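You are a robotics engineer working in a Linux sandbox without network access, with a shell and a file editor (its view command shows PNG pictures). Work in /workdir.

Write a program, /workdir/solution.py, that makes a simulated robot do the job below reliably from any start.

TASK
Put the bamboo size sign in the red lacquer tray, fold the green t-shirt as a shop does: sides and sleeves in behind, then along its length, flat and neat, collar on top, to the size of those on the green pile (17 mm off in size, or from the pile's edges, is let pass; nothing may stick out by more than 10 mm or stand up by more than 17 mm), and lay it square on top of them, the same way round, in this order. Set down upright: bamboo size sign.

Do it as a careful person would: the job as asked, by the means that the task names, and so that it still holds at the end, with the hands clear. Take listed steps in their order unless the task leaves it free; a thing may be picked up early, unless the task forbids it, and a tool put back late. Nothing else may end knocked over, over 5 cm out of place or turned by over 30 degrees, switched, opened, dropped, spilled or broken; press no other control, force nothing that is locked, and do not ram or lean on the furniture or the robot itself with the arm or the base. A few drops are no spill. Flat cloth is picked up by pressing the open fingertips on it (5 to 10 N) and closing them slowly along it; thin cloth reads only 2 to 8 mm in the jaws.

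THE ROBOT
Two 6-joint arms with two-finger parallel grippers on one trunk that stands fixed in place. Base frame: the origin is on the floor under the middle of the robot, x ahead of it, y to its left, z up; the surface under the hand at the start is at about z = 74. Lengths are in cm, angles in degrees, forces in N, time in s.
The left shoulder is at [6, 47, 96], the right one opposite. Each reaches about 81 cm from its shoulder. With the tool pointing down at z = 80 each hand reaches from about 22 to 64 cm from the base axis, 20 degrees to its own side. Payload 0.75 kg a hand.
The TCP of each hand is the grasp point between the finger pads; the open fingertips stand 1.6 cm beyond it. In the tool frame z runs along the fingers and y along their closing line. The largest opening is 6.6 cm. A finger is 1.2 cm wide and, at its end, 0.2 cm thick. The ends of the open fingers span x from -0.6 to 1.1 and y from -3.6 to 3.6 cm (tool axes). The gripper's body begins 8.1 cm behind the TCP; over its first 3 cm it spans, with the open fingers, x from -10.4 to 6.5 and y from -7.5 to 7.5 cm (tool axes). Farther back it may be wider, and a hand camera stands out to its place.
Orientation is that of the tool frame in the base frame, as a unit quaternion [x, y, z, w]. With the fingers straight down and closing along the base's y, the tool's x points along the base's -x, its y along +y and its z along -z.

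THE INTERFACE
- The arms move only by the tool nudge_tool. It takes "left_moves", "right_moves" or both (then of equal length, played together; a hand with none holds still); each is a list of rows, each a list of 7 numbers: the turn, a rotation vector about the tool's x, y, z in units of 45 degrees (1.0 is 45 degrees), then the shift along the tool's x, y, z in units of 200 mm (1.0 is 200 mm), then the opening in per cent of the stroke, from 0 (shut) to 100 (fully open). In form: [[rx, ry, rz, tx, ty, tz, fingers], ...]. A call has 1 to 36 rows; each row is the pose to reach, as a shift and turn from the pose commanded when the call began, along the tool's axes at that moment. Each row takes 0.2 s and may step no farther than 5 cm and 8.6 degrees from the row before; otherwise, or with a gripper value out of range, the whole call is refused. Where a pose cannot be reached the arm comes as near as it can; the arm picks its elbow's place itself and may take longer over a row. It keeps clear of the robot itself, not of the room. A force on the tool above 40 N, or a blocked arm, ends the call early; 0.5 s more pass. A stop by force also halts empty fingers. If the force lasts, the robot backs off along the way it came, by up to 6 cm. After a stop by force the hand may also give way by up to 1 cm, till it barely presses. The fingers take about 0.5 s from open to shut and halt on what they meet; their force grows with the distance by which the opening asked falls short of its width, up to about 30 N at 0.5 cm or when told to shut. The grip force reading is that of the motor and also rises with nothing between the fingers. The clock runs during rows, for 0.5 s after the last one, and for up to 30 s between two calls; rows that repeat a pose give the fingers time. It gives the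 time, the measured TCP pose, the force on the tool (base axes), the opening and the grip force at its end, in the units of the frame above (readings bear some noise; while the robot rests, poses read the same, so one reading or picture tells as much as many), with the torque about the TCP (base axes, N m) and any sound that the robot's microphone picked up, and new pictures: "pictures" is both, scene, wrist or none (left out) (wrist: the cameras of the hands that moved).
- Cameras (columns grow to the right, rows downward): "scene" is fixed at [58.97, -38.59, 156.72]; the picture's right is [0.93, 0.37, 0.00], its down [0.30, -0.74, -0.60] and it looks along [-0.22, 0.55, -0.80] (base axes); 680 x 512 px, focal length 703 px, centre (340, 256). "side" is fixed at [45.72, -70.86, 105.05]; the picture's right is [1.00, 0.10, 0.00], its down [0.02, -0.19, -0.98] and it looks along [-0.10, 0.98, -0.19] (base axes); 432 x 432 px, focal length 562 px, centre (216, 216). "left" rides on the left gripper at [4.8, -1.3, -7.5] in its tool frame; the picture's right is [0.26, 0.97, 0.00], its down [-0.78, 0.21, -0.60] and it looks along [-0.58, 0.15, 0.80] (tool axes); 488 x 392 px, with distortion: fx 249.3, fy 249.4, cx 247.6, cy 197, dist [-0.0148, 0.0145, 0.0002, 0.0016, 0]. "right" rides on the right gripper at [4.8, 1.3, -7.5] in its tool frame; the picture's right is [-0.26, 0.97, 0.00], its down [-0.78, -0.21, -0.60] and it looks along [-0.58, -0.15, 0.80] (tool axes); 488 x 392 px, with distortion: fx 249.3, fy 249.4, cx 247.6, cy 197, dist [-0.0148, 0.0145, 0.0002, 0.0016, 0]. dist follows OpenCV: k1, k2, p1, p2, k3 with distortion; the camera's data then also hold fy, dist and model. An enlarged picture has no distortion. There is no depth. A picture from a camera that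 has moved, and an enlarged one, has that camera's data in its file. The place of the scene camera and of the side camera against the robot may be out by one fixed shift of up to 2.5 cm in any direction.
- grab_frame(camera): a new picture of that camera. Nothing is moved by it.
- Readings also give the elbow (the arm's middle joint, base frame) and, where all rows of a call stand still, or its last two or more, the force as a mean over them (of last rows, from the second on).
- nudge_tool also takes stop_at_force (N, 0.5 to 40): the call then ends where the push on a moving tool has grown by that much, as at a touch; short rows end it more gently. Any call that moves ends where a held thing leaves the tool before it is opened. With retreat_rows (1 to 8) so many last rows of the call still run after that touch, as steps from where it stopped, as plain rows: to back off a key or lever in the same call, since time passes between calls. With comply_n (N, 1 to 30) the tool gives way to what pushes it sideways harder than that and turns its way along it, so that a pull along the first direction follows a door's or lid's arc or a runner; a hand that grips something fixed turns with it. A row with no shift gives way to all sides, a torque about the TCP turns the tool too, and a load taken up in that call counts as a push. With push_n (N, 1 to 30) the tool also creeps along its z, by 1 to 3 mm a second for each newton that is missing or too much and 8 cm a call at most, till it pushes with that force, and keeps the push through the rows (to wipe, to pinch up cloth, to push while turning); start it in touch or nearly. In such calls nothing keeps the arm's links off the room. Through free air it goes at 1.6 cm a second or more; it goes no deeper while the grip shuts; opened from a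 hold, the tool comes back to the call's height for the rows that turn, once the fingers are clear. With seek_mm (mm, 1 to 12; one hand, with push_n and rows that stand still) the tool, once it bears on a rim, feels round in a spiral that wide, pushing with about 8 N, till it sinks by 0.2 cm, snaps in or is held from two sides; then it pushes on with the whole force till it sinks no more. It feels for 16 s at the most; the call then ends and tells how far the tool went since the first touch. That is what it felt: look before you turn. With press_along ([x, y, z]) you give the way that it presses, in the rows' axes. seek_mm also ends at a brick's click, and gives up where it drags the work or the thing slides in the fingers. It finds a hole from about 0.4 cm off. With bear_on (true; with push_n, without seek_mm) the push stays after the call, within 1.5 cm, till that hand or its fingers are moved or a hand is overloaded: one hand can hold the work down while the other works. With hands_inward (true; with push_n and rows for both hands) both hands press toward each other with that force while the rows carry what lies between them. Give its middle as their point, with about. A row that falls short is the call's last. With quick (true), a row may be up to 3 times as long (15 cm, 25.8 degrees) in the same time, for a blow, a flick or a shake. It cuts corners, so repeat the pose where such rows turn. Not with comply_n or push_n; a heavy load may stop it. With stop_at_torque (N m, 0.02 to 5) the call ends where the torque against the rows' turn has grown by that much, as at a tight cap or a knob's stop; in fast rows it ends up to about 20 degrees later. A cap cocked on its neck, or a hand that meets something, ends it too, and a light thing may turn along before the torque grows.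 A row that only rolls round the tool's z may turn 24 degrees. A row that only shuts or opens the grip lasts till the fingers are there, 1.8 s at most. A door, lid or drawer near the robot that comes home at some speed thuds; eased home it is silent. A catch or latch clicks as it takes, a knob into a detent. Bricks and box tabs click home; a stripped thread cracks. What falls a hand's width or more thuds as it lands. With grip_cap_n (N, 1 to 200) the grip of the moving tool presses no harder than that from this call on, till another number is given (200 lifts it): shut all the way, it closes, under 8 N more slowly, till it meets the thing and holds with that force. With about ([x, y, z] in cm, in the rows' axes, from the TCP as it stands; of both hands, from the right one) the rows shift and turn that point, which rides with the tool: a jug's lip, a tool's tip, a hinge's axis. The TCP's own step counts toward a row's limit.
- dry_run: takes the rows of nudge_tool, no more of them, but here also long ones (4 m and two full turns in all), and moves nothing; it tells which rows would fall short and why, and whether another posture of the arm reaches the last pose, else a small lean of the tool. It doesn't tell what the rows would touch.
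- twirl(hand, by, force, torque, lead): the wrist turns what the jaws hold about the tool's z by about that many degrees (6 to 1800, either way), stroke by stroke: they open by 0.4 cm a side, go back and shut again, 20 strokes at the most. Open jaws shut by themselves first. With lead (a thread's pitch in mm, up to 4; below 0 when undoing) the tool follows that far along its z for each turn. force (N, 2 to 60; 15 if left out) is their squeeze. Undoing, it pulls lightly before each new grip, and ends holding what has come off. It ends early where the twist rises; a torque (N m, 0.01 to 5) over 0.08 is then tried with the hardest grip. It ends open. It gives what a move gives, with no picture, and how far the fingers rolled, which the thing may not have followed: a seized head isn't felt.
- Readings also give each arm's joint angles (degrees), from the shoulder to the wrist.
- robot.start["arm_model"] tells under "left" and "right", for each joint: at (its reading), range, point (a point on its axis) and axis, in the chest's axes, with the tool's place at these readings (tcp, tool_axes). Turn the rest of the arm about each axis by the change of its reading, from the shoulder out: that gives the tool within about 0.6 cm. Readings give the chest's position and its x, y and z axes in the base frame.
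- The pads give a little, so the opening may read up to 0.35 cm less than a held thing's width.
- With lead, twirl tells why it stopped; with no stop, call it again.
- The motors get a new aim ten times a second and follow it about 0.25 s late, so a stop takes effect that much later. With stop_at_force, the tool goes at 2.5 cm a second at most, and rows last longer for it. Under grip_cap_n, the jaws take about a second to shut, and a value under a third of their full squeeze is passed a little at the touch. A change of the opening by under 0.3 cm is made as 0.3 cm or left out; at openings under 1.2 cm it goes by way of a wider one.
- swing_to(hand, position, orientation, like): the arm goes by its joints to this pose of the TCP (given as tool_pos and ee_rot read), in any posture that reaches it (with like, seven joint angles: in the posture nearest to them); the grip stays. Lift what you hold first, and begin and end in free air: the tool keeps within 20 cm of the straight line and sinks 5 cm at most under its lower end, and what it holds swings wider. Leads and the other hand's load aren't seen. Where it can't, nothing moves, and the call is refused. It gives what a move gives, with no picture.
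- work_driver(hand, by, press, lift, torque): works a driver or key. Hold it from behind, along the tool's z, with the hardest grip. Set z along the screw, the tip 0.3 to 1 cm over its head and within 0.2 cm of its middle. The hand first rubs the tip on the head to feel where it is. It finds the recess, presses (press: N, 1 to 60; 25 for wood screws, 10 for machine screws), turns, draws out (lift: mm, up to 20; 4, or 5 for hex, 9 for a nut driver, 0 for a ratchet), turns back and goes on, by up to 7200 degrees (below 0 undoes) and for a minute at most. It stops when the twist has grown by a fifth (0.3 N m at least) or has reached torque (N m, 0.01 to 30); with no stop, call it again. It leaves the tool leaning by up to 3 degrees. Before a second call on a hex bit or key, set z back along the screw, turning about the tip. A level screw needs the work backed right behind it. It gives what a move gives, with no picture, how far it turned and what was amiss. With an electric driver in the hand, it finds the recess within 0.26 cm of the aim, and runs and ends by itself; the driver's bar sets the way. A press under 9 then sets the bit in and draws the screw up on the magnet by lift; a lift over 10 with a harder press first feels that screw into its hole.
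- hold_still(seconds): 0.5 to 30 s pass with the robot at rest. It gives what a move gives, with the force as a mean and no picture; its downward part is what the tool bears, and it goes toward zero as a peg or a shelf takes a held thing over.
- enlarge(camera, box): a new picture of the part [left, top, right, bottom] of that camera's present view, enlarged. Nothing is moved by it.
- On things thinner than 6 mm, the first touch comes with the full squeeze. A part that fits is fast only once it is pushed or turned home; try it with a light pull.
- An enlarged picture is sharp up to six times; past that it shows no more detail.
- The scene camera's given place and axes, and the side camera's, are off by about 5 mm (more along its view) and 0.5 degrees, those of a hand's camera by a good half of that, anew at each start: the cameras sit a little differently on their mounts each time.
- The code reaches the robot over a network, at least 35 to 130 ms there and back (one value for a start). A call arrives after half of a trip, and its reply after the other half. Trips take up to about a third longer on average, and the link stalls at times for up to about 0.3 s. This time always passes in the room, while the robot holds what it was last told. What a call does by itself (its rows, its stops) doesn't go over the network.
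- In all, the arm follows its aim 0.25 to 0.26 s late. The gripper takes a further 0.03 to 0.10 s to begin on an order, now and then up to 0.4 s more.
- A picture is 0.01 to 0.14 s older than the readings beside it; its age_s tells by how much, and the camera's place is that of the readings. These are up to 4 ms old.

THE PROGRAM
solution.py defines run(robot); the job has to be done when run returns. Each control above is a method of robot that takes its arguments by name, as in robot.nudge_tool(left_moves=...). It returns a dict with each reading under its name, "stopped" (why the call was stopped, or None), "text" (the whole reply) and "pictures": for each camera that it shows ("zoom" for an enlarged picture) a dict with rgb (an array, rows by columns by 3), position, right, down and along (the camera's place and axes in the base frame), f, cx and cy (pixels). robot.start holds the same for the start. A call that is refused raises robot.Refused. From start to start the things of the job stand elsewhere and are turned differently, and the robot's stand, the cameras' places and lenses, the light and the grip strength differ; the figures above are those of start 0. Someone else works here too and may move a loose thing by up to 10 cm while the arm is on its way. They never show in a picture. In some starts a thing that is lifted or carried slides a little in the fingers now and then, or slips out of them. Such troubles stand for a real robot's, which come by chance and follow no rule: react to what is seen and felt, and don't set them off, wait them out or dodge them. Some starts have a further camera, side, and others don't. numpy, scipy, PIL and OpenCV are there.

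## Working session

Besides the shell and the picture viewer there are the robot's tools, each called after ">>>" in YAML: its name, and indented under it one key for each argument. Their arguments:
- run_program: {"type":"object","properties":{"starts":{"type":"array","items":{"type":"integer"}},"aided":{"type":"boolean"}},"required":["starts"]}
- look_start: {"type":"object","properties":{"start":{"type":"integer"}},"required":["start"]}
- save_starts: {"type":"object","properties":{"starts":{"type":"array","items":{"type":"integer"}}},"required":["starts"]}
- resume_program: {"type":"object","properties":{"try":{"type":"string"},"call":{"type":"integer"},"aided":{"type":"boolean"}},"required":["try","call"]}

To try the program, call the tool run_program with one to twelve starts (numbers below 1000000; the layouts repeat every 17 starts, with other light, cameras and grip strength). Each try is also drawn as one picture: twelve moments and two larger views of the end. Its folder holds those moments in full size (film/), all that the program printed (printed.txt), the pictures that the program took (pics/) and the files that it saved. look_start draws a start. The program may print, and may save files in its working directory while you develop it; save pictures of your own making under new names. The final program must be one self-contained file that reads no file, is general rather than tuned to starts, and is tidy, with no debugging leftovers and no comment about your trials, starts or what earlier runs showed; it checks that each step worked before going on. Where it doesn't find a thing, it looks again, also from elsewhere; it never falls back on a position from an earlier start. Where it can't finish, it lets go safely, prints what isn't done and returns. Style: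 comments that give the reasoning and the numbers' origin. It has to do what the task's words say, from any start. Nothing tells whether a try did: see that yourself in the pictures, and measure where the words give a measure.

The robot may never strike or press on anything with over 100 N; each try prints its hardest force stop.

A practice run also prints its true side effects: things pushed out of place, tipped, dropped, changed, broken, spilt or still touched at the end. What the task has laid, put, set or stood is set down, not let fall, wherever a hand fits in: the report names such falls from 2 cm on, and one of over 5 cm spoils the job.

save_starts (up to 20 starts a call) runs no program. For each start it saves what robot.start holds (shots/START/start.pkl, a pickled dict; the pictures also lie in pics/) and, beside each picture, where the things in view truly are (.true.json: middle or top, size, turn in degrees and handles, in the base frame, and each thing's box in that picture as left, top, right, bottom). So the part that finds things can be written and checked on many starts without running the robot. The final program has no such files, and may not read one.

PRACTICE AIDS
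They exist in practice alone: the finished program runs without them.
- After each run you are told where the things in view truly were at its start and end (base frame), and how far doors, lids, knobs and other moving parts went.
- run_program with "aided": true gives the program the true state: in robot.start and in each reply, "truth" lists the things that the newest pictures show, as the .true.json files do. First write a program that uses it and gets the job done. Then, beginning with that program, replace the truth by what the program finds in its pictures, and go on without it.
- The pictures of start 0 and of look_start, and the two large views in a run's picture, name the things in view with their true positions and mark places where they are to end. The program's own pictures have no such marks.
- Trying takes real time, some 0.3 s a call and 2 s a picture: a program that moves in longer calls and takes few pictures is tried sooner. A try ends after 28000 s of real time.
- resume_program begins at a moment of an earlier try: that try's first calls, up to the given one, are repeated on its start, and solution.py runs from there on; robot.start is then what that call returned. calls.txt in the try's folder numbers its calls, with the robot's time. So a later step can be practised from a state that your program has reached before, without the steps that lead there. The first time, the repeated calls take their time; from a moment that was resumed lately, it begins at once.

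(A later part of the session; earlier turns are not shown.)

View /workdir/v/a.jpg

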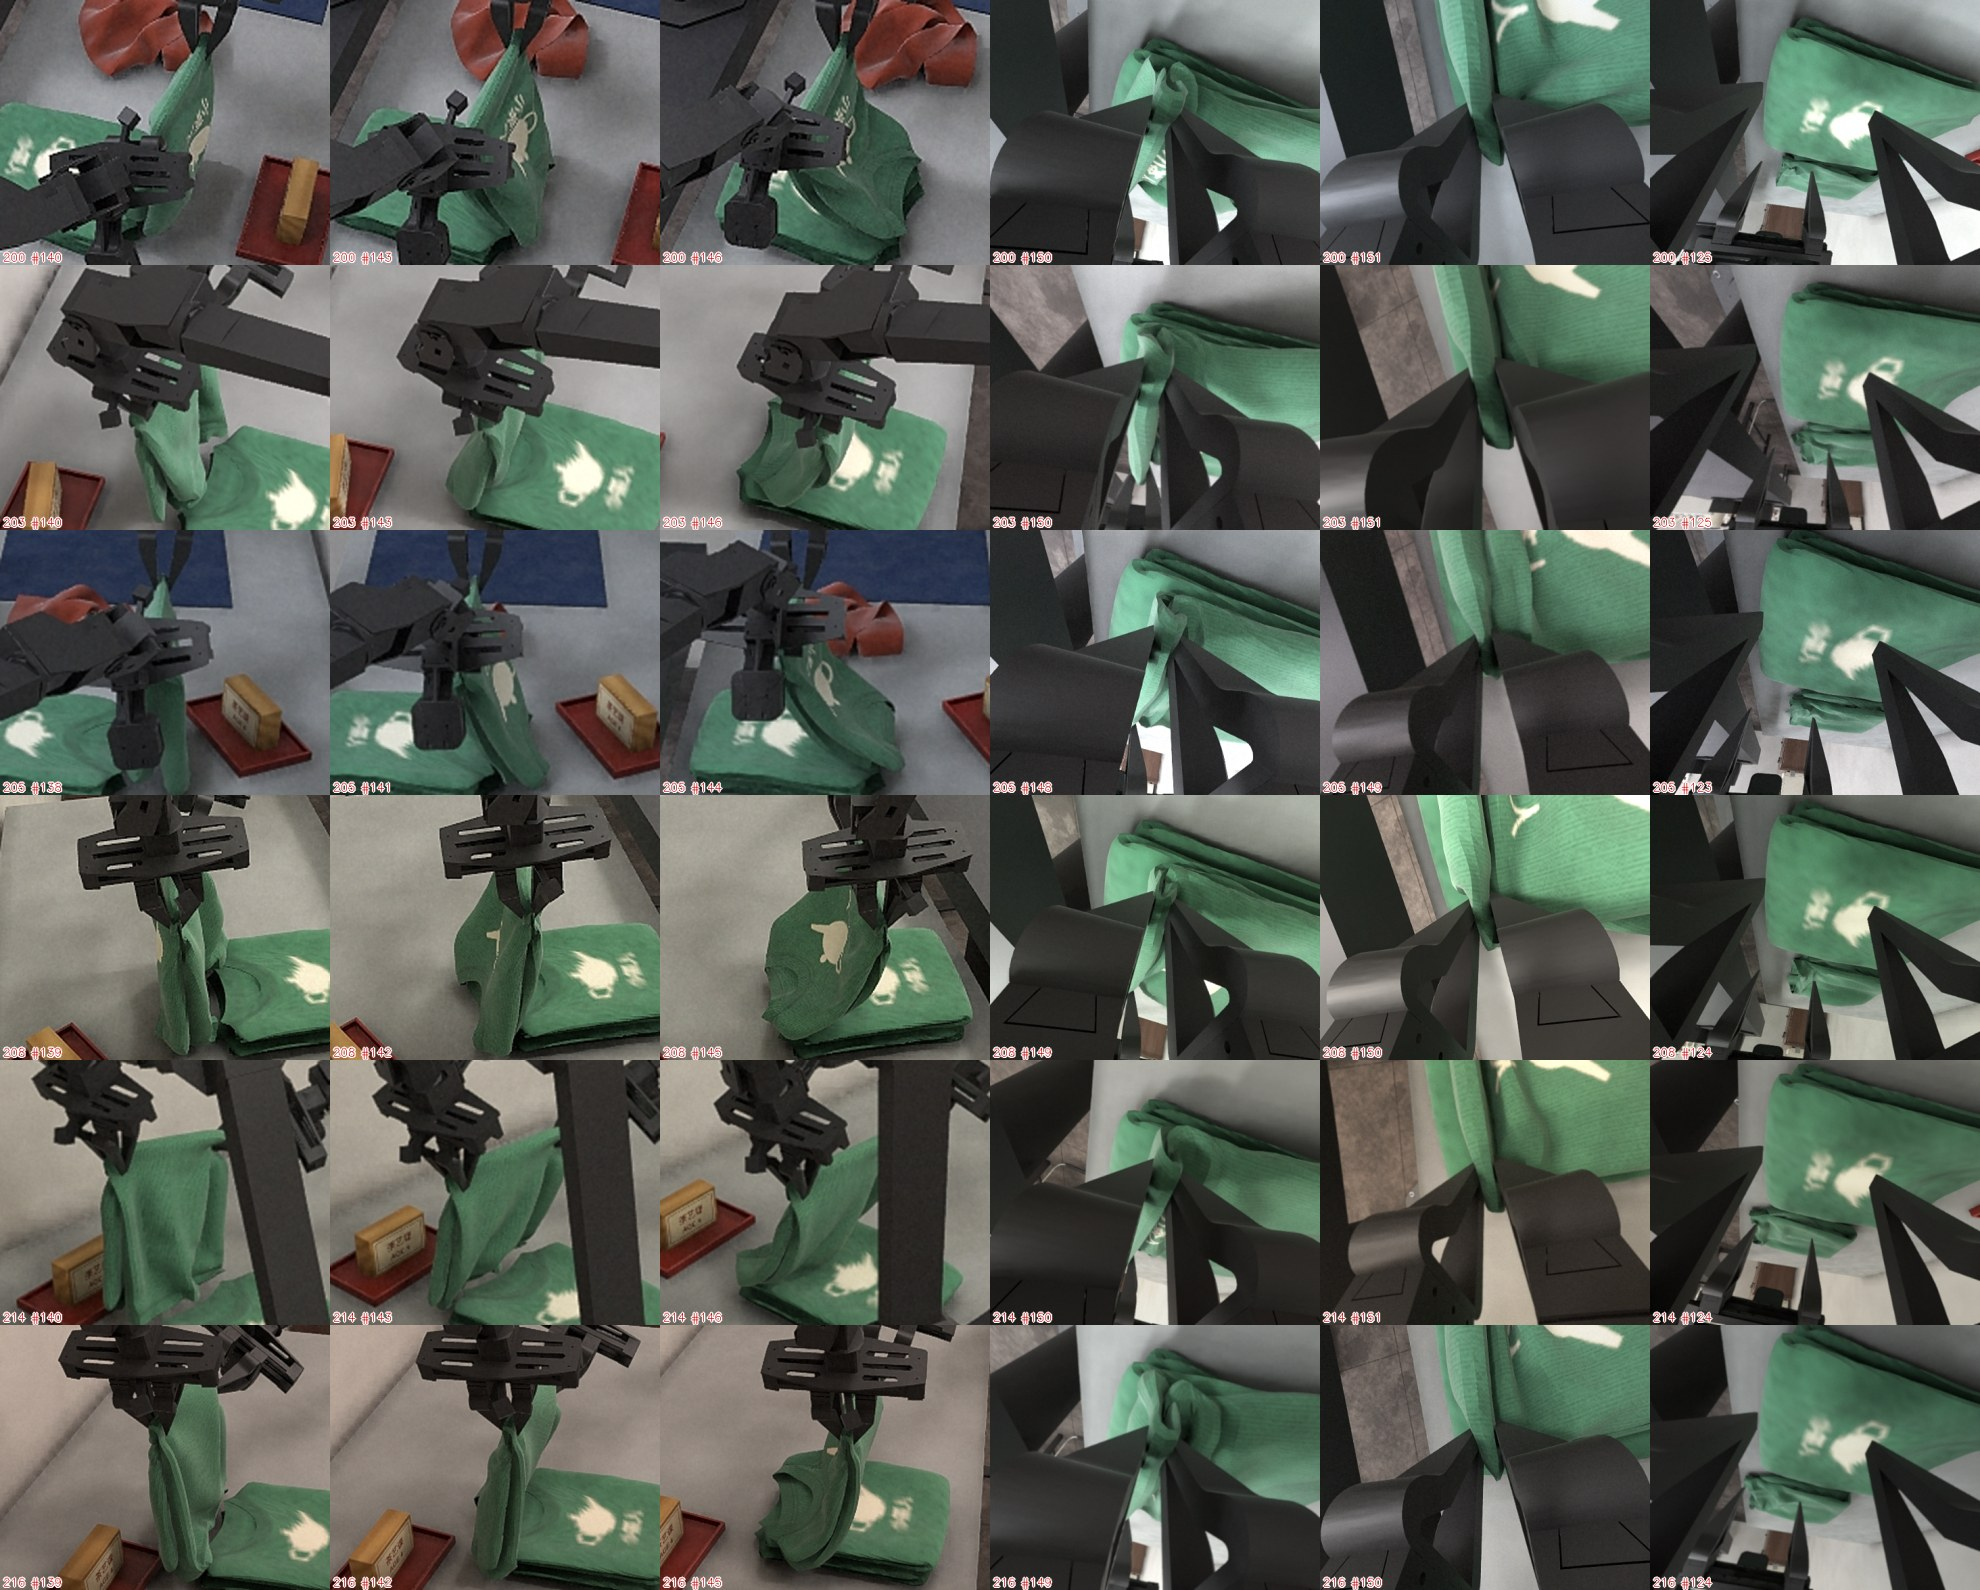

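```bash
cd /workdir && cat p0_head.py p1_vis.py
```

```text
"""Put the size sign in the tray, fold the t-shirt and lay it on the pile.

After the sign, the shirt is slid a quarter turn, so that each hand has one end of it.
Lifted along the first fold line and laid down the other way, it lies on its face with
one side folded in. The second side is folded over, the strip is slid another quarter
turn, and its hem half is folded onto the sleeves. Both hands then lift the packet by
that crease and lay it on the pile, which turns it face up again. The right hand can't
reach the pile where it stands, so the pile is slid nearer for this, and back afterwards.

Lengths are in cm and angles in degrees, in the base frame. A hand's pose is that of
the point between its fingertips. Sizes of things were measured on the things.
"""
import contextlib

import cv2
import numpy as np
from scipy.spatial import cKDTree
from scipy.spatial.transform import Rotation

HANDS = ("left", "right")
SIDES = {"left": 1, "right": -1}
CAMERAS = (*HANDS, "scene")
TABLE = 74.0
UP = np.array([0.0, 0.0, 1.0])


class Failed(Exception):
    """A step can't be finished; the text says why."""


class Missed(Failed):
    """A step went wrong in a way that allows another try."""


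def expect(condition, otherwise, kind=Failed):
    if not condition:
        raise kind(otherwise)


# ---------------------------------------------------------------- geometry

def vec(*values):
    return np.array(values, float)


def at(point, z):
    return vec(point[0], point[1], z)


def heading(angle):
    return vec(np.cos(np.radians(angle)), np.sin(np.radians(angle)), 0)


def bearing(v):
    return np.degrees(np.arctan2(v[1], v[0]))


def apart(p, q):
    """The distance as seen from above."""
    return np.hypot(p[0] - q[0], p[1] - q[1])


def wrap(angle, period=360):
    return (angle + period / 2) % period - period / 2


def about(axis, angle):
    return Rotation.from_rotvec(axis / np.linalg.norm(axis) * np.radians(angle)).as_matrix()


def lean(angle, toward):
    """The turn that makes hanging fingers point `angle` toward the bearing `toward`."""
    return about(np.cross(heading(toward), UP), angle)


def down(yaw):
    """Fingers straight down, closing across the bearing `yaw`; the camera looks along it."""
    return about(UP, yaw) @ np.diag([-1.0, 1.0, -1.0])


# ---------------------------------------------------------------- seeing

def mirrored(half):
    """A closed anticlockwise outline from its left half, listed from the hem to the neck."""
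    return [(a, -b) for a, b in half] + half[-2::-1]


def rectangle(length, width):
    return mirrored([(-length / 2, 0), (-length / 2, width / 2), (length / 2, width / 2), (length / 2, 0)])


# Measured outlines. The shirt's is (along, across) from the middle of its hem: hem
# corner, armpit, both ends of the cuff, shoulder seam, collar.
SHIRT = mirrored([(0, 0), (0, 16.55), (26.4, 16.55), (24.8, 20.7), (33.7, 26.0), (34.85, 25.1),
                  (40.4, 15.6), (44.25, 6.5), (45.3, 5.35), (44.35, 3.2), (43.8, 0)])
# A shirt of the pile, from its middle, with its collar ahead; it is 22.9 x 18.9 x 2.1 overall.
FOLDED = [(-11.05, 0), (-10.6, -8.2), (-7.7, -9.0), (-1.4, -9.2), (8.6, -8.9), (9.6, -5.7), (10.8, -5.0),
          (9.7, -2.7), (9.3, 0), (9.7, 2.7), (10.9, 5.1), (9.9, 5.9), (8.6, 8.8), (5.5, 9.3), (-1.4, 9.25),
          (-5.9, 8.7), (-8.9, 8.55), (-10.5, 7.7), (-11.05, 0)]
FOLDED_LENGTH, FOLDED_WIDTH = 22.9, 18.9
PILE_TOP = TABLE + 4.2
SIGN_LENGTH, SIGN_THICKNESS, SIGN_HEIGHT = 9.0, 3.0, 5.5
TRAY_LENGTH, TRAY_WIDTH, TRAY_RIM, TRAY_FLOOR = 15.6, 10.0, 1.3, 0.5


class Shape:
    """An upright prism of one colour: outline points with outward normals, heights, a pose."""

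    def __init__(self, colour, points, normals, levels, pose=(0, 0, 0)):
        self.colour, self.points, self.normals, self.levels = colour, points, normals, levels
        self.pose = vec(*pose)
        self.tree = cKDTree(points)

    @classmethod
    def polygon(cls, colour, corners, levels):
        points, normals = [], []
        for p, q in zip(np.array(corners), np.array(corners[1:])):
            length = np.linalg.norm(q - p)
            steps = int(length / 0.15) + 1
            points += [p + (q - p) * (k + 0.5) / steps for k in range(steps)]
            normals += [vec(q[1] - p[1], p[0] - q[0]) / length] * steps
        return cls(colour, np.array(points), np.array(normals), levels)

    def part(self, wanted=lambda along, across: along < np.inf):
        """A copy, with only the stretch of the outline that is wanted."""
        keep = wanted(*self.points.T)
        return Shape(self.colour, self.points[keep], self.normals[keep], self.levels, self.pose)

    def fixed_to(self, pose):
        """A copy of an outline given in the base frame, which moves with the pose from now on."""
        frame = Shape(self.colour, self.points, self.normals, self.levels, pose)
        return Shape(self.colour, frame.local(self.points), self.normals @ frame.axes(), self.levels, pose)

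    @property
    def yaw(self):
        return self.pose[2]

    def point(self, along=0.0, across=0.0, z=TABLE):
        return at(self.pose, z) + along * heading(self.yaw) + across * heading(self.yaw + 90)

    def local(self, points):
        return (points[..., :2] - self.pose[:2]) @ self.axes()

    def axes(self):
        c, s, _ = heading(self.yaw)
        return np.array([[c, -s], [s, c]])

    def graze(self, origin, rays):
        """How far each ray passes outside the prism (0 on its silhouette), where, the normal
        there, and how far that place lies beside the nearest stretch of the outline."""
        reach = (np.array(self.levels)[:, None] - origin[2]) / rays[:, 2]
        hits = origin + reach[..., None] * rays
        local = self.local(hits)
        distance, nearest = self.tree.query(local)
        normals = self.normals[nearest]
        outward = ((local - self.points[nearest]) * normals).sum(-1)
        best = np.argmin(np.copysign(distance, outward), 0), np.arange(len(rays))
        beside = np.sqrt(np.maximum(distance[best] ** 2 - outward[best] ** 2, 0))
        return outward[best], hits[best], normals[best] @ self.axes().T, beside


def table_colour(picture):
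    """The grey of the table and wall in this camera, which gives its colour cast and brightness."""
    rgb = picture["rgb"][::4, ::4].reshape(-1, 3).astype(np.float32)
    grey = rgb[np.ptp(rgb, axis=1) < 0.18 * rgb.max(1)]
    return np.median(grey[grey[:, 1] > 0.65 * np.percentile(grey[:, 1], 90)], 0)


class View:
    """A picture sorted into colours, with its camera.

    `error` is how far the camera truly lies from where it is read: a shift, and a turn about
    `pivot`. It is expected within `spread` (cm, degrees) of the value first given.
    """

    def __init__(self, picture, grey, pivot, spread, error=None):
        self.picture, self.pivot = picture, pivot
        self.spread = np.repeat(spread, 3)
        self.expected = np.zeros(6) if error is None else error
        self.error = self.expected.copy()
        self.lens = np.array([[picture["f"], 0, picture["cx"] - 0.5],
                              [0, picture.get("fy", picture["f"]), picture["cy"] - 0.5], [0, 0, 1]])
        self.distortion = np.array(picture.get("dist", np.zeros(5)), float)
        r, g, b = cv2.split(cv2.GaussianBlur(picture["rgb"].astype(np.float32), (0, 0), 0.9) / grey)
        # Each threshold lies about halfway between the thing and the table. Of the warm
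        # colours, the lacquer has a hue of 0.06, the tea towel 0.14 and the bamboo 0.6.
        warm = (r - b) / (r + 0.06) - 0.27
        hue = (g - b) / np.maximum(r - b, 0.02)
        self.strength = {"green": (g - np.maximum(r, (r + b) / 2)) / (g + 0.06) - 0.11,
                         "red": warm, "wood": warm}
        self.masks = {"green": self.cleaned(self.strength["green"] > 0),
                      "red": self.cleaned((warm > 0) & (cv2.medianBlur(hue, 5) < 0.11)),
                      "wood": self.cleaned((warm > 0) & (hue > 0.42), convex=True)}
        self.white = (np.minimum(r, b) > 0.9) & (self.strength["green"] < 0)
        # The robot is black, and hides what is behind it.
        dark = (np.maximum(r, g) < 0.48) & ~self.masks["green"] & ~self.masks["red"] & ~self.masks["wood"]
        dark = cv2.morphologyEx(dark.astype(np.uint8), cv2.MORPH_OPEN, np.ones((5, 5)))
        self.hidden = cv2.dilate(dark, np.ones((9, 9))) > 0
        self.hidden[:3] = self.hidden[-3:] = self.hidden[:, :3] = self.hidden[:, -3:] = True
        self.traced = {}

    @staticmethod
    def cleaned(mask, convex=False):
        """The mask without specks and holes (the print), and if convex without notches (the label)."""
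        mask = cv2.morphologyEx(mask.astype(np.uint8), cv2.MORPH_OPEN, np.ones((3, 3)))
        contours = cv2.findContours(mask, cv2.RETR_EXTERNAL, cv2.CHAIN_APPROX_NONE)[0]
        large = [cv2.convexHull(c) if convex else c for c in contours if cv2.contourArea(c) > 120]
        return cv2.drawContours(np.zeros_like(mask), large, -1, 1, -1) > 0

    def camera(self):
        """The camera's corrected place, and its axes as columns."""
        turn = cv2.Rodrigues(np.radians(self.error[3:]))[0]
        axes = np.column_stack([self.picture[k] for k in ("right", "down", "along")])
        return self.pivot + self.error[:3] + turn @ (self.picture["position"] - self.pivot), turn @ axes

    def unproject(self, pixels):
        """Rays through pixels, in the camera's axes."""
        if not len(pixels):
            return np.zeros((0, 3))
        flat = cv2.undistortPoints(np.array(pixels, float)[:, None], self.lens, self.distortion)[:, 0]
        return np.column_stack([flat, np.ones(len(flat))])

    def trace(self, colour):
        """Rays through the unhidden edge of a colour, and through the pixels just outside it."""
        if colour not in self.traced:
            mask = self.masks[colour].astype(np.uint8)
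            edge, outside = [np.zeros((0, 2))], [np.zeros((0, 2))]
            for contour in cv2.findContours(mask, cv2.RETR_EXTERNAL, cv2.CHAIN_APPROX_NONE)[0]:
                p = contour[:, 0]
                out = (np.roll(p, -4, 0) - np.roll(p, 4, 0))[:, ::-1] * vec(-1, 1)
                out /= np.maximum(np.linalg.norm(out, axis=1, keepdims=True), 1e-6)
                keep = ~self.hidden[p[:, 1], p[:, 0]] & (np.arange(len(p)) % 2 == 0)
                p, out = p[keep], out[keep]
                q = np.rint(p + out).astype(int)
                here, there = (self.strength[colour][s[:, 1], s[:, 0]] for s in (p, q))
                p = p + (q - p) * np.clip(here / np.maximum(here - there, 1e-3), 0, 1)[:, None]
                edge.append(p)
                outside.append(p + out)
            edge, outside = self.unproject(np.vstack(edge)), self.unproject(np.vstack(outside))
            falling = edge @ self.camera()[1][2] < -0.3 * np.linalg.norm(edge, axis=1)
            self.traced[colour] = edge[falling], outside[falling]
        return self.traced[colour]

    def on_plane(self, rays, z):
        origin, axes = self.camera()
        rays = rays @ axes.T
        return origin[:2] + rays[:, :2] * ((z - origin[2]) / rays[:, 2])[:, None]

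    def strays(self, shapes):
        """The share of the edges in the shapes' colour that lie over 1 cm from all their silhouettes."""
        origin, axes = self.camera()
        rays = self.trace(shapes[0].colour)[0] @ axes.T
        if not len(rays):
            return 1.0
        grazes = [shape.graze(origin, rays) for shape in shapes]
        return np.mean(np.min([np.hypot(g[0], g[3]) for g in grazes], 0) > 1)

    def evidence(self, colour, points):
        """For each point: 1 if it shows the colour, -1 if another, 0 if it isn't seen."""
        origin, axes = self.camera()
        seen = (points - origin) @ axes @ self.lens.T
        depth = np.maximum(seen[..., 2], 1e-3)
        rows, columns = self.hidden.shape
        u = np.clip(np.rint(seen[..., 0] / depth), 0, columns - 1).astype(int)
        v = np.clip(np.rint(seen[..., 1] / depth), 0, rows - 1).astype(int)
        return np.where(self.hidden[v, u], 0, np.where(self.masks[colour][v, u], 1, -1))


def search(views, shape, yaws, step=0.5):
    """Set the shape to the place on the table that matches it best; return the match (1 at most)."""
    x, y = np.meshgrid(np.arange(-15, 110, step), np.arange(-75, 95, step), indexing="ij")
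    grid = np.stack([x, y, np.full_like(x, np.mean(shape.levels))], -1)
    votes = np.array([v.evidence(shape.colour, grid) for v in views])
    seen = (votes.sum(0) / np.maximum(np.abs(votes).sum(0), 1)).astype(np.float32)
    middle = (shape.points.min(0) + shape.points.max(0)) / 2
    border = round(2.5 / step)
    half = int(np.linalg.norm(shape.points - middle, axis=1).max() / step) + border
    best = -np.inf, None
    for yaw in yaws:
        shape.pose = vec(0, 0, yaw)
        outline = np.rint((shape.points - middle) @ shape.axes().T / step + half).astype(np.int32)
        inside = cv2.fillPoly(np.zeros((2 * half + 1,) * 2, np.float32), [outline[:, ::-1].copy()], 1)
        around = cv2.dilate(inside, np.ones((2 * border + 1,) * 2)) - inside
        match = cv2.matchTemplate(seen, (inside / inside.sum() - around / around.sum()) / 2, cv2.TM_CCORR)
        i, j = np.unravel_index(match.argmax(), match.shape)
        if match[i, j] > best[0]:
            best = match[i, j], vec(*(grid[i + half, j + half, :2] - shape.axes() @ middle), yaw)
    shape.pose = best[1]
    return best[0]


def adjust(views, free, fixed=(), scales=(3, 1.5, 0.8, 0.4, 0.2, 0.15), drift=(10, 10, 30)):
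    """Move the free shapes and the cameras till the silhouettes meet the edges in the pictures.

    Gauss-Newton steps with Cauchy weights of a shrinking scale (cm); `drift` is how far the
    shapes are expected to move. Returns the share of each shape's outline that edges confirm.
    """
    shapes = [*free, *fixed]
    first = [s.pose.copy() for s in free]
    spread = np.concatenate([v.spread for v in views] + [drift] * len(free))
    confirmed = {}
    for scale in np.repeat(scales, 3):
        offset = np.concatenate([v.error - v.expected for v in views] + [s.pose - p for s, p in zip(free, first)])
        matrix, slope = np.diag(spread ** -2.0), offset / spread ** 2
        confirmed = {s: [np.full((1, 2), 1e3)] for s in shapes}
        for i, view in enumerate(views):
            origin, axes = view.camera()
            for colour in {s.colour for s in shapes}:
                rays = view.trace(colour)[0] @ axes.T
                if not len(rays):
                    continue
                alike = [s for s in shapes if s.colour == colour]
                grazes = [s.graze(origin, rays) for s in alike]
                owner = np.argmin([np.copysign(np.hypot(g[0], g[3]), g[0]) for g in grazes], 0)
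                for k, (shape, (miss, hit, normal, beside)) in enumerate(zip(alike, grazes)):
                    use = (owner == k) & (beside < 0.4) & (np.abs(miss) < 3 * scale)
                    miss, hit, normal, ray = miss[use], hit[use], normal[use], rays[use]
                    push = np.column_stack([normal, -(normal * ray[:, :2]).sum(1) / ray[:, 2]])
                    jacobian = np.zeros((len(miss), len(spread)))
                    jacobian[:, 6 * i:6 * i + 3] = push
                    jacobian[:, 6 * i + 3:6 * i + 6] = np.radians(np.cross(hit - view.pivot, push))
                    if shape in free:
                        j = 6 * len(views) + 3 * free.index(shape)
                        arm = hit[:, :2] - shape.pose[:2]
                        jacobian[:, j:j + 2] = -normal
                        jacobian[:, j + 2] = np.radians(arm[:, 1] * normal[:, 0] - arm[:, 0] * normal[:, 1])
                    # Neighbouring edge points err together, so each counts as if 0.4 cm uncertain.
                    weight = 1 / (1 + (miss / scale) ** 2) / (0.4 ** 2 + (3 * scale) ** 2) / (push ** 2).sum(1)
                    matrix += jacobian.T @ (jacobian * weight[:, None])
                    slope += jacobian.T @ (weight * miss)
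                    confirmed[shape].append(shape.local(hit))
        step = -np.linalg.solve(matrix, slope)
        for i, view in enumerate(views):
            view.error += step[6 * i:6 * i + 6]
        for shape, change in zip(free, step[6 * len(views):].reshape(-1, 3)):
            shape.pose += change
    return [np.mean(cKDTree(np.vstack(confirmed[s])).query(s.points)[0] < 0.7) for s in shapes]


def flat_shirt():
    return Shape.polygon("green", SHIRT, [TABLE + 0.25])


def folded_shirt(top):
    return Shape.polygon("green", FOLDED, [top - 1.6, top - 0.6])


def tray_shape():
    return Shape.polygon("red", rectangle(TRAY_LENGTH, TRAY_WIDTH), [TABLE, TABLE + TRAY_RIM])


def sign_shape(foot, thickness=SIGN_THICKNESS, height=SIGN_HEIGHT):
    return Shape.polygon("wood", rectangle(SIGN_LENGTH, thickness), foot + np.linspace(0, height, 12))


def cloth_outline(views, pile, low, high):
    """The edge of the cloth as it lies, without the pile. A camera sees an edge that faces it
    at the height `low`, and one that faces away at `high`."""
    points, normals = [], []
    for view in views:
        edge, outside = view.trace("green")
        origin, axes = view.camera()
        clear = np.ones(len(edge), bool)
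        for shirt in pile:
            miss, _, _, beside = shirt.graze(origin, edge @ axes.T)
            clear &= (miss > 0) & (np.hypot(miss, beside) > 1.5)
        edge, outside = edge[clear], outside[clear]
        foot = view.on_plane(edge, low)
        normal = view.on_plane(outside, low) - foot
        # Perspective keeps tangents, not normals, so the normal is found from the tangent.
        along = edge + np.cross(UP, outside - edge)
        tangent = view.on_plane(along, low) - foot
        normal -= tangent * ((normal * tangent).sum(1) / (tangent ** 2).sum(1).clip(1e-12))[:, None]
        normal /= np.linalg.norm(normal, axis=1, keepdims=True).clip(1e-9)
        facing = ((origin[:2] - foot) * normal).sum(1) > 0
        points.append(np.where(facing[:, None], foot, view.on_plane(edge, high)))
        normals.append(normal)
    expect(sum(map(len, points)) >= 50, "the t-shirt is not in sight", Missed)
    return Shape("green", np.vstack(points), np.vstack(normals), [low, high])


def lay_along(shape, outline, reach=8, swing=28):
    """Move the shape, by up to `reach` cm and `swing` degrees, to where it best follows the outline."""
    tree = cKDTree(np.hstack([outline.points, 2 * outline.normals]))
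    shifts = np.mgrid[-reach:reach + 1, -reach:reach + 1].reshape(2, -1).T
    middle = shape.points.mean(0)
    places, first = shape.point(*middle)[:2] + shifts, shape.yaw
    best = np.inf, None
    for twist in range(-swing, swing + 1, 4):
        shape.pose[2] = first + twist
        points = places[:, None] + (shape.points[::7] - middle) @ shape.axes().T
        normals = np.broadcast_to(2 * shape.normals[::7] @ shape.axes().T, points.shape)
        misses = tree.query(np.concatenate([points, normals], -1), distance_upper_bound=1.5)[0].clip(0, 1.5)
        # Of equal fits, the nearest is taken.
        costs = misses.mean(1) + 0.005 * np.hypot(*shifts.T) + 0.001 * abs(twist)
        if costs.min() < best[0]:
            best = costs.min(), vec(*(places[costs.argmin()] - shape.axes() @ middle), shape.yaw)
    shape.pose = best[1]


def side_of(outline, frame, facing, start, end):
    """The straight side of an outline whose normal is `facing` degrees from the frame's axis, as
    its distance from the frame's origin at both ends of the stretch from `start` to `end`.

    The stretch is counted along the frame's axis for a long side, and across it for an end."""
    out = heading(frame.yaw + facing)[:2]
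    position = frame.local(outline.points)[:, 0 if facing % 180 else 1]
    use = (outline.normals @ out > 0.75) & (position > start) & (position < end)
    expect(use.sum() >= 5, "an edge of the t-shirt is not where it should be")
    share = (position[use] - start) / (end - start) - 0.5
    distance = (outline.points[use] - frame.pose[:2]) @ out
    level, rise = np.median(distance), 0.0
    for scale in (1.5, 1, 0.6, 0.4, 0.4):
        weight = 1 / (1 + ((distance - level - rise * share) / scale) ** 2)
        basis = np.column_stack([np.ones_like(share), share])
        level, rise = np.linalg.solve(basis.T @ (basis * weight[:, None]) + np.diag([0, 0.05]),
                                      basis.T @ (weight * distance))
    return vec(level - rise / 2, level + rise / 2)
```

```bash
cd /workdir && cat p2_arm.py dev.py var.py build.sh ed.py
```

```text
# ---------------------------------------------------------------- moving

FINGERTIP = 1.6   # beyond the TCP
STROKE = 6.6      # the largest opening
SHOULDER = {"left": vec(6, 47, 96), "right": vec(6, -47, 96)}


def spare_reach(hand, tip, turn):
    """How much farther the wrist could go. From the arm model: links of 30.6 and 30 cm, 21.6 cm
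    from wrist to fingertips, and an upper arm that can't sink under 4.6 cm above the shoulder."""
    wrist = tip - 21.6 * turn[:, 2] - SHOULDER[hand]
    if wrist[2] > 9:
        return 60.3 - np.linalg.norm(wrist)
    return 30.25 + np.sqrt(max(30 ** 2 - (wrist[2] - 4.6) ** 2, 0)) - np.hypot(*wrist[:2])


def within_reach(hand, tip, turn):
    """The pose, with the fingers leant away from the shoulder as far as it takes to get there."""
    away = bearing(tip - SHOULDER[hand])
    turns = [lean(angle, away) @ turn for angle in range(0, 61, 2)]
    return tip, max(turns, key=lambda t: min(spare_reach(hand, tip, t), 1.5))


class Arms:
    """Moves both arms through poses of the base frame, keeping track of what was commanded."""

    def __init__(self, robot):
        self.robot, self.readings = robot, robot.start
        self.aim = {hand: self.pose(hand) for hand in HANDS}
        self.opening = {hand: self.width(hand) for hand in HANDS}

    def pose(self, hand):
        turn = Rotation.from_quat(self.readings[hand + "_ee_rot"]).as_matrix()
        return vec(*self.readings[hand + "_tool_pos"]) + FINGERTIP * turn[:, 2], turn

    def tip(self, hand):
        return self.pose(hand)[0]

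    def width(self, hand):
        return self.readings[hand + "_width"]

    def lag(self, hand):
        """How far the soft arm rests from its aim."""
        return self.aim[hand][0] - self.tip(hand)

    def move(self, ways, speed=14, rows=1, hold=0, **options):
        """Go through each hand's list of (tip, turn, opening); what is left out or None stays.

        Each leg takes at least `rows` rows, and the last pose is kept for `hold` more.
        Returns whether the end was reached."""
        most_turn = 22 if options.get("quick") else 8  # degrees a row, under the limits 25.8 and 8.6
        paths = {hand: [(*self.aim[hand], self.opening[hand])] for hand in ways}
        for leg in zip(*ways.values()):
            ends = {hand: [old if new is None else new for old, new in zip(paths[hand][-1], (*goal, None, None))]
                    for hand, goal in zip(ways, leg)}
            twists = {hand: Rotation.from_matrix(paths[hand][-1][1].T @ ends[hand][1]).as_rotvec() for hand in ways}
            count = int(np.ceil(max(rows, *(np.linalg.norm(ends[h][0] - paths[h][-1][0]) / (0.2 * speed) for h in ways),
                                    *(np.degrees(np.linalg.norm(twists[h])) / most_turn for h in ways))))
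            for hand, (end, _, final) in ends.items():
                tip, turn, opening = paths[hand][-1]
                for t in np.arange(1, count + 1) / count:
                    # The fingers shut by degrees but open at once: small steps open are slow.
                    paths[hand].append((tip + t * (end - tip), turn @ cv2.Rodrigues(t * twists[hand])[0],
                                        max(final, opening + t * (final - opening))))
        paths = {hand: path[1:] + path[-1:] * hold for hand, path in paths.items()}
        length = len(next(iter(paths.values())))
        return all(self.send({hand: path[k:k + 36] for hand, path in paths.items()}, options)
                   for k in range(0, length, 36))

    def send(self, paths, options):
        moves = {}
        for hand, path in paths.items():
            start, axes = self.aim[hand]
            moves[hand + "_moves"] = [
                [*(Rotation.from_matrix(axes.T @ turn).as_rotvec(degrees=True) / 45).tolist(),
                 *(axes.T @ (tip - start - FINGERTIP * (turn[:, 2] - axes[:, 2])) / 20).tolist(),
                 float(np.clip(100 * opening / STROKE, 0, 100))] for tip, turn, opening in path]
        reply = self.robot.nudge_tool(**moves, **options)
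        self.readings = {**self.readings, **reply}
        arrived = not reply["stopped"] and "out of reach" not in reply["text"]
        for hand, path in paths.items():
            tip, turn, self.opening[hand] = path[-1]
            if not arrived:
                tip, turn = self.pose(hand)
            elif "push_n" in options:
                # Pressing has moved the aim; the arm gives about 1.1 mm a newton.
                tip = tip + turn[:, 2] * (self.tip(hand)[2] - 0.11 * options["push_n"] - tip[2]) / turn[2, 2]
            self.aim[hand] = tip, turn
        expect(not reply["stopped"] or "left the tool" in reply["stopped"], "a hand has met something", Missed)
        return arrived

    def reach(self, ways, **options):
        """Go through (tip, turn) poses, leaning the fingers where a place is too far."""
        return self.move({hand: [within_reach(hand, *pose) for pose in way] for hand, way in ways.items()}, **options)

    def travel(self, ways, **options):
        """Go fast through free air. The wrists roll by way of straight ahead, where they have no stop."""
        def halfway(start, end):
            yaws = [bearing(-turn[:, 0]) for turn in (start[1], end[1])]
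            turned = about(UP, (yaws[1] - yaws[0]) / 2)
            return (start[0] + end[0]) / 2, Rotation.from_matrix([turned @ start[1], turned.T @ end[1]]).mean().as_matrix(), *end[2:]

        return self.move({hand: [halfway(self.aim[hand], way[0]), *way] for hand, way in ways.items()},
                         speed=45, quick=True, **options)

    def shift(self, steps, opening=None, **options):
        return self.move({hand: [(*within_reach(hand, self.aim[hand][0] + step, self.aim[hand][1]), opening)]
                          for hand, step in steps.items()}, **options)

    def settle(self, hand, tip, turn):
        """Go to a pose by the joints, which also makes the commanded pose known again."""
        reply = self.robot.swing_to(hand=hand, position=(tip - FINGERTIP * turn[:, 2]).tolist(),
                                    orientation=Rotation.from_matrix(turn).as_quat().tolist(),
                                    like=self.robot.start[hand + "_joint angles"])
        self.readings = {**self.readings, **reply}
        self.aim[hand] = tip, turn




# ================= development wrapper (not part of the final program)
import os, pickle, time, traceback
_f = open('log.txt', 'w') if 'runs' in os.getcwd() else None
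def _log(*a): print(*a, file=_f, flush=True)
def note(*a): _log('  #', *[np.round(np.array(x, float), 2).tolist() if not isinstance(x, str) else x for x in a])
def startno(): return int(os.getcwd().split('start')[-1].split('_')[0])
class _Proxy:
    def __init__(s, r): s.r = r; s.start = r.start; s.Refused = r.Refused; s.L = [('start', {}, r.start)]; s.job = None
    def __getattr__(s, name):
        def call(**kw):
            rep = getattr(s.r, name)(**kw)
            who = [f.name for f in traceback.extract_stack()[:-1] if f.name not in ('send', '<genexpr>', 'move', '<dictcomp>', '<listcomp>', 'run', '<module>', '_run_code', '_run_module_as_main')][-3:]
            s.L.append(('.'.join(who), kw, rep))
            if name != 'grab_frame':
                o = f"[{len(s.L)-1}] {'.'.join(who)} t={rep.get('time')}" + (f" STOP={rep['stopped']}" if rep.get('stopped') else '')
                for h in HANDS:
                    if h + '_moves' in kw or kw.get('hand') == h:
                        R = Rotation.from_quat(rep[h + '_ee_rot']).as_matrix()
                        o += f" | {h[0]} {(rep[h+'_tool_pos']+1.6*R[:,2]).round(1).tolist()} F={np.round(rep[h+'_force']).astype(int).tolist()} w={rep[h+'_width']} g={rep[h+'_gripper_force']:.0f}"
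                x = [l for l in rep['text'].split('\n') if l and not l.startswith(('stops so far', 'left_', 'right_', 'chest', 'time', 'left joints', 'right joints', 'picture'))]
                _log(o + (f'\n   TEXT {x}' if x else ''))
            return rep
        return call
_px = None
def snap(*cams):
    for c in cams:
        if c in _px.start['pictures']: _px.grab_frame(camera=c)
def stage(job, name):
    _px.job = job
    _log(f'== {name} (after call {len(_px.L)-1}) cpu={time.process_time():.1f}')
    _px.S.append((name, len(_px.L) - 1, dict(grey=dict(job.grey), errors=dict(job.errors), middle=job.middle, poses=[s.pose.copy() for s in (job.shirt, job.tray, job.sign, *job.pile)])))
    if name == STOP_AT: raise Failed('stop here')
_run = run
def run(robot):
    global _px
    _px = _Proxy(robot); _px.S = []
    P.update(VARIANTS.get(startno(), {})); _log(P)
    try: _run(_px)
    except Exception: _log(traceback.format_exc())
    finally:
        if _f: pickle.dump((_px.L, _px.S), open('log.pkl', 'wb'))
def experiment(job):
    if not P['nudge']: return
    arms, pile = job.arms, job.pile[0]; dx, dy, da, force = P['nudge']; zero = dict.fromkeys(HANDS, 0); o = pile.point(0, 0, PILE_TOP)
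    W = abreast(CREASE_TURNS, 6.5, zero, o, pile.yaw, [(0, 12, 0), (0, 5, 0)])
    arms.travel({h: [(*within_reach(h, *W[h][0]), STROKE)] for h in HANDS}); arms.reach({h: W[h][1:] for h in HANDS}); snap('left', 'right')
    job.press({h: W[h][1][0] for h in HANDS}, force); snap('scene')
    V = abreast(CREASE_TURNS, 6.5, zero, o, pile.yaw + da, [(0, 5, 0)])
    arms.reach({h: [(arms.aim[h][0] + V[h][0][0] - W[h][1][0] + vec(dx, dy, 0), about(UP, da) @ arms.aim[h][1])] for h in HANDS}, rows=6, hold=2, push_n=force)
    arms.shift(dict.fromkeys(HANDS, vec(0.7, 0, 7)), speed=8); job.look(); snap('side')
STOP_AT = None
VARIANTS = {200: dict(nudge=(2, 0, 0, 2)), 201: dict(nudge=(-2, 0, 0, 2), look_lean=0), 202: dict(nudge=(0, 2, 0, 2)), 203: dict(nudge=(0, 0, 12, 2), look_lean=0), 204: dict(nudge=(2, 0, 0, 4), look_lean=12)}
cat p0_head.py p1_vis.py p2_arm.py p3_job.py dev.py var.py > solution.py
def rep(f,a,b):
    s=open(f).read(); assert s.count(a)==1,(a,s.count(a)); open(f,'w').write(s.replace(a,b))
def between(f,a,b,new):
    s=open(f).read(); i=s.index(a); j=s.index(b,i+1); open(f,'w').write(s[:i]+new+s[j:])
```

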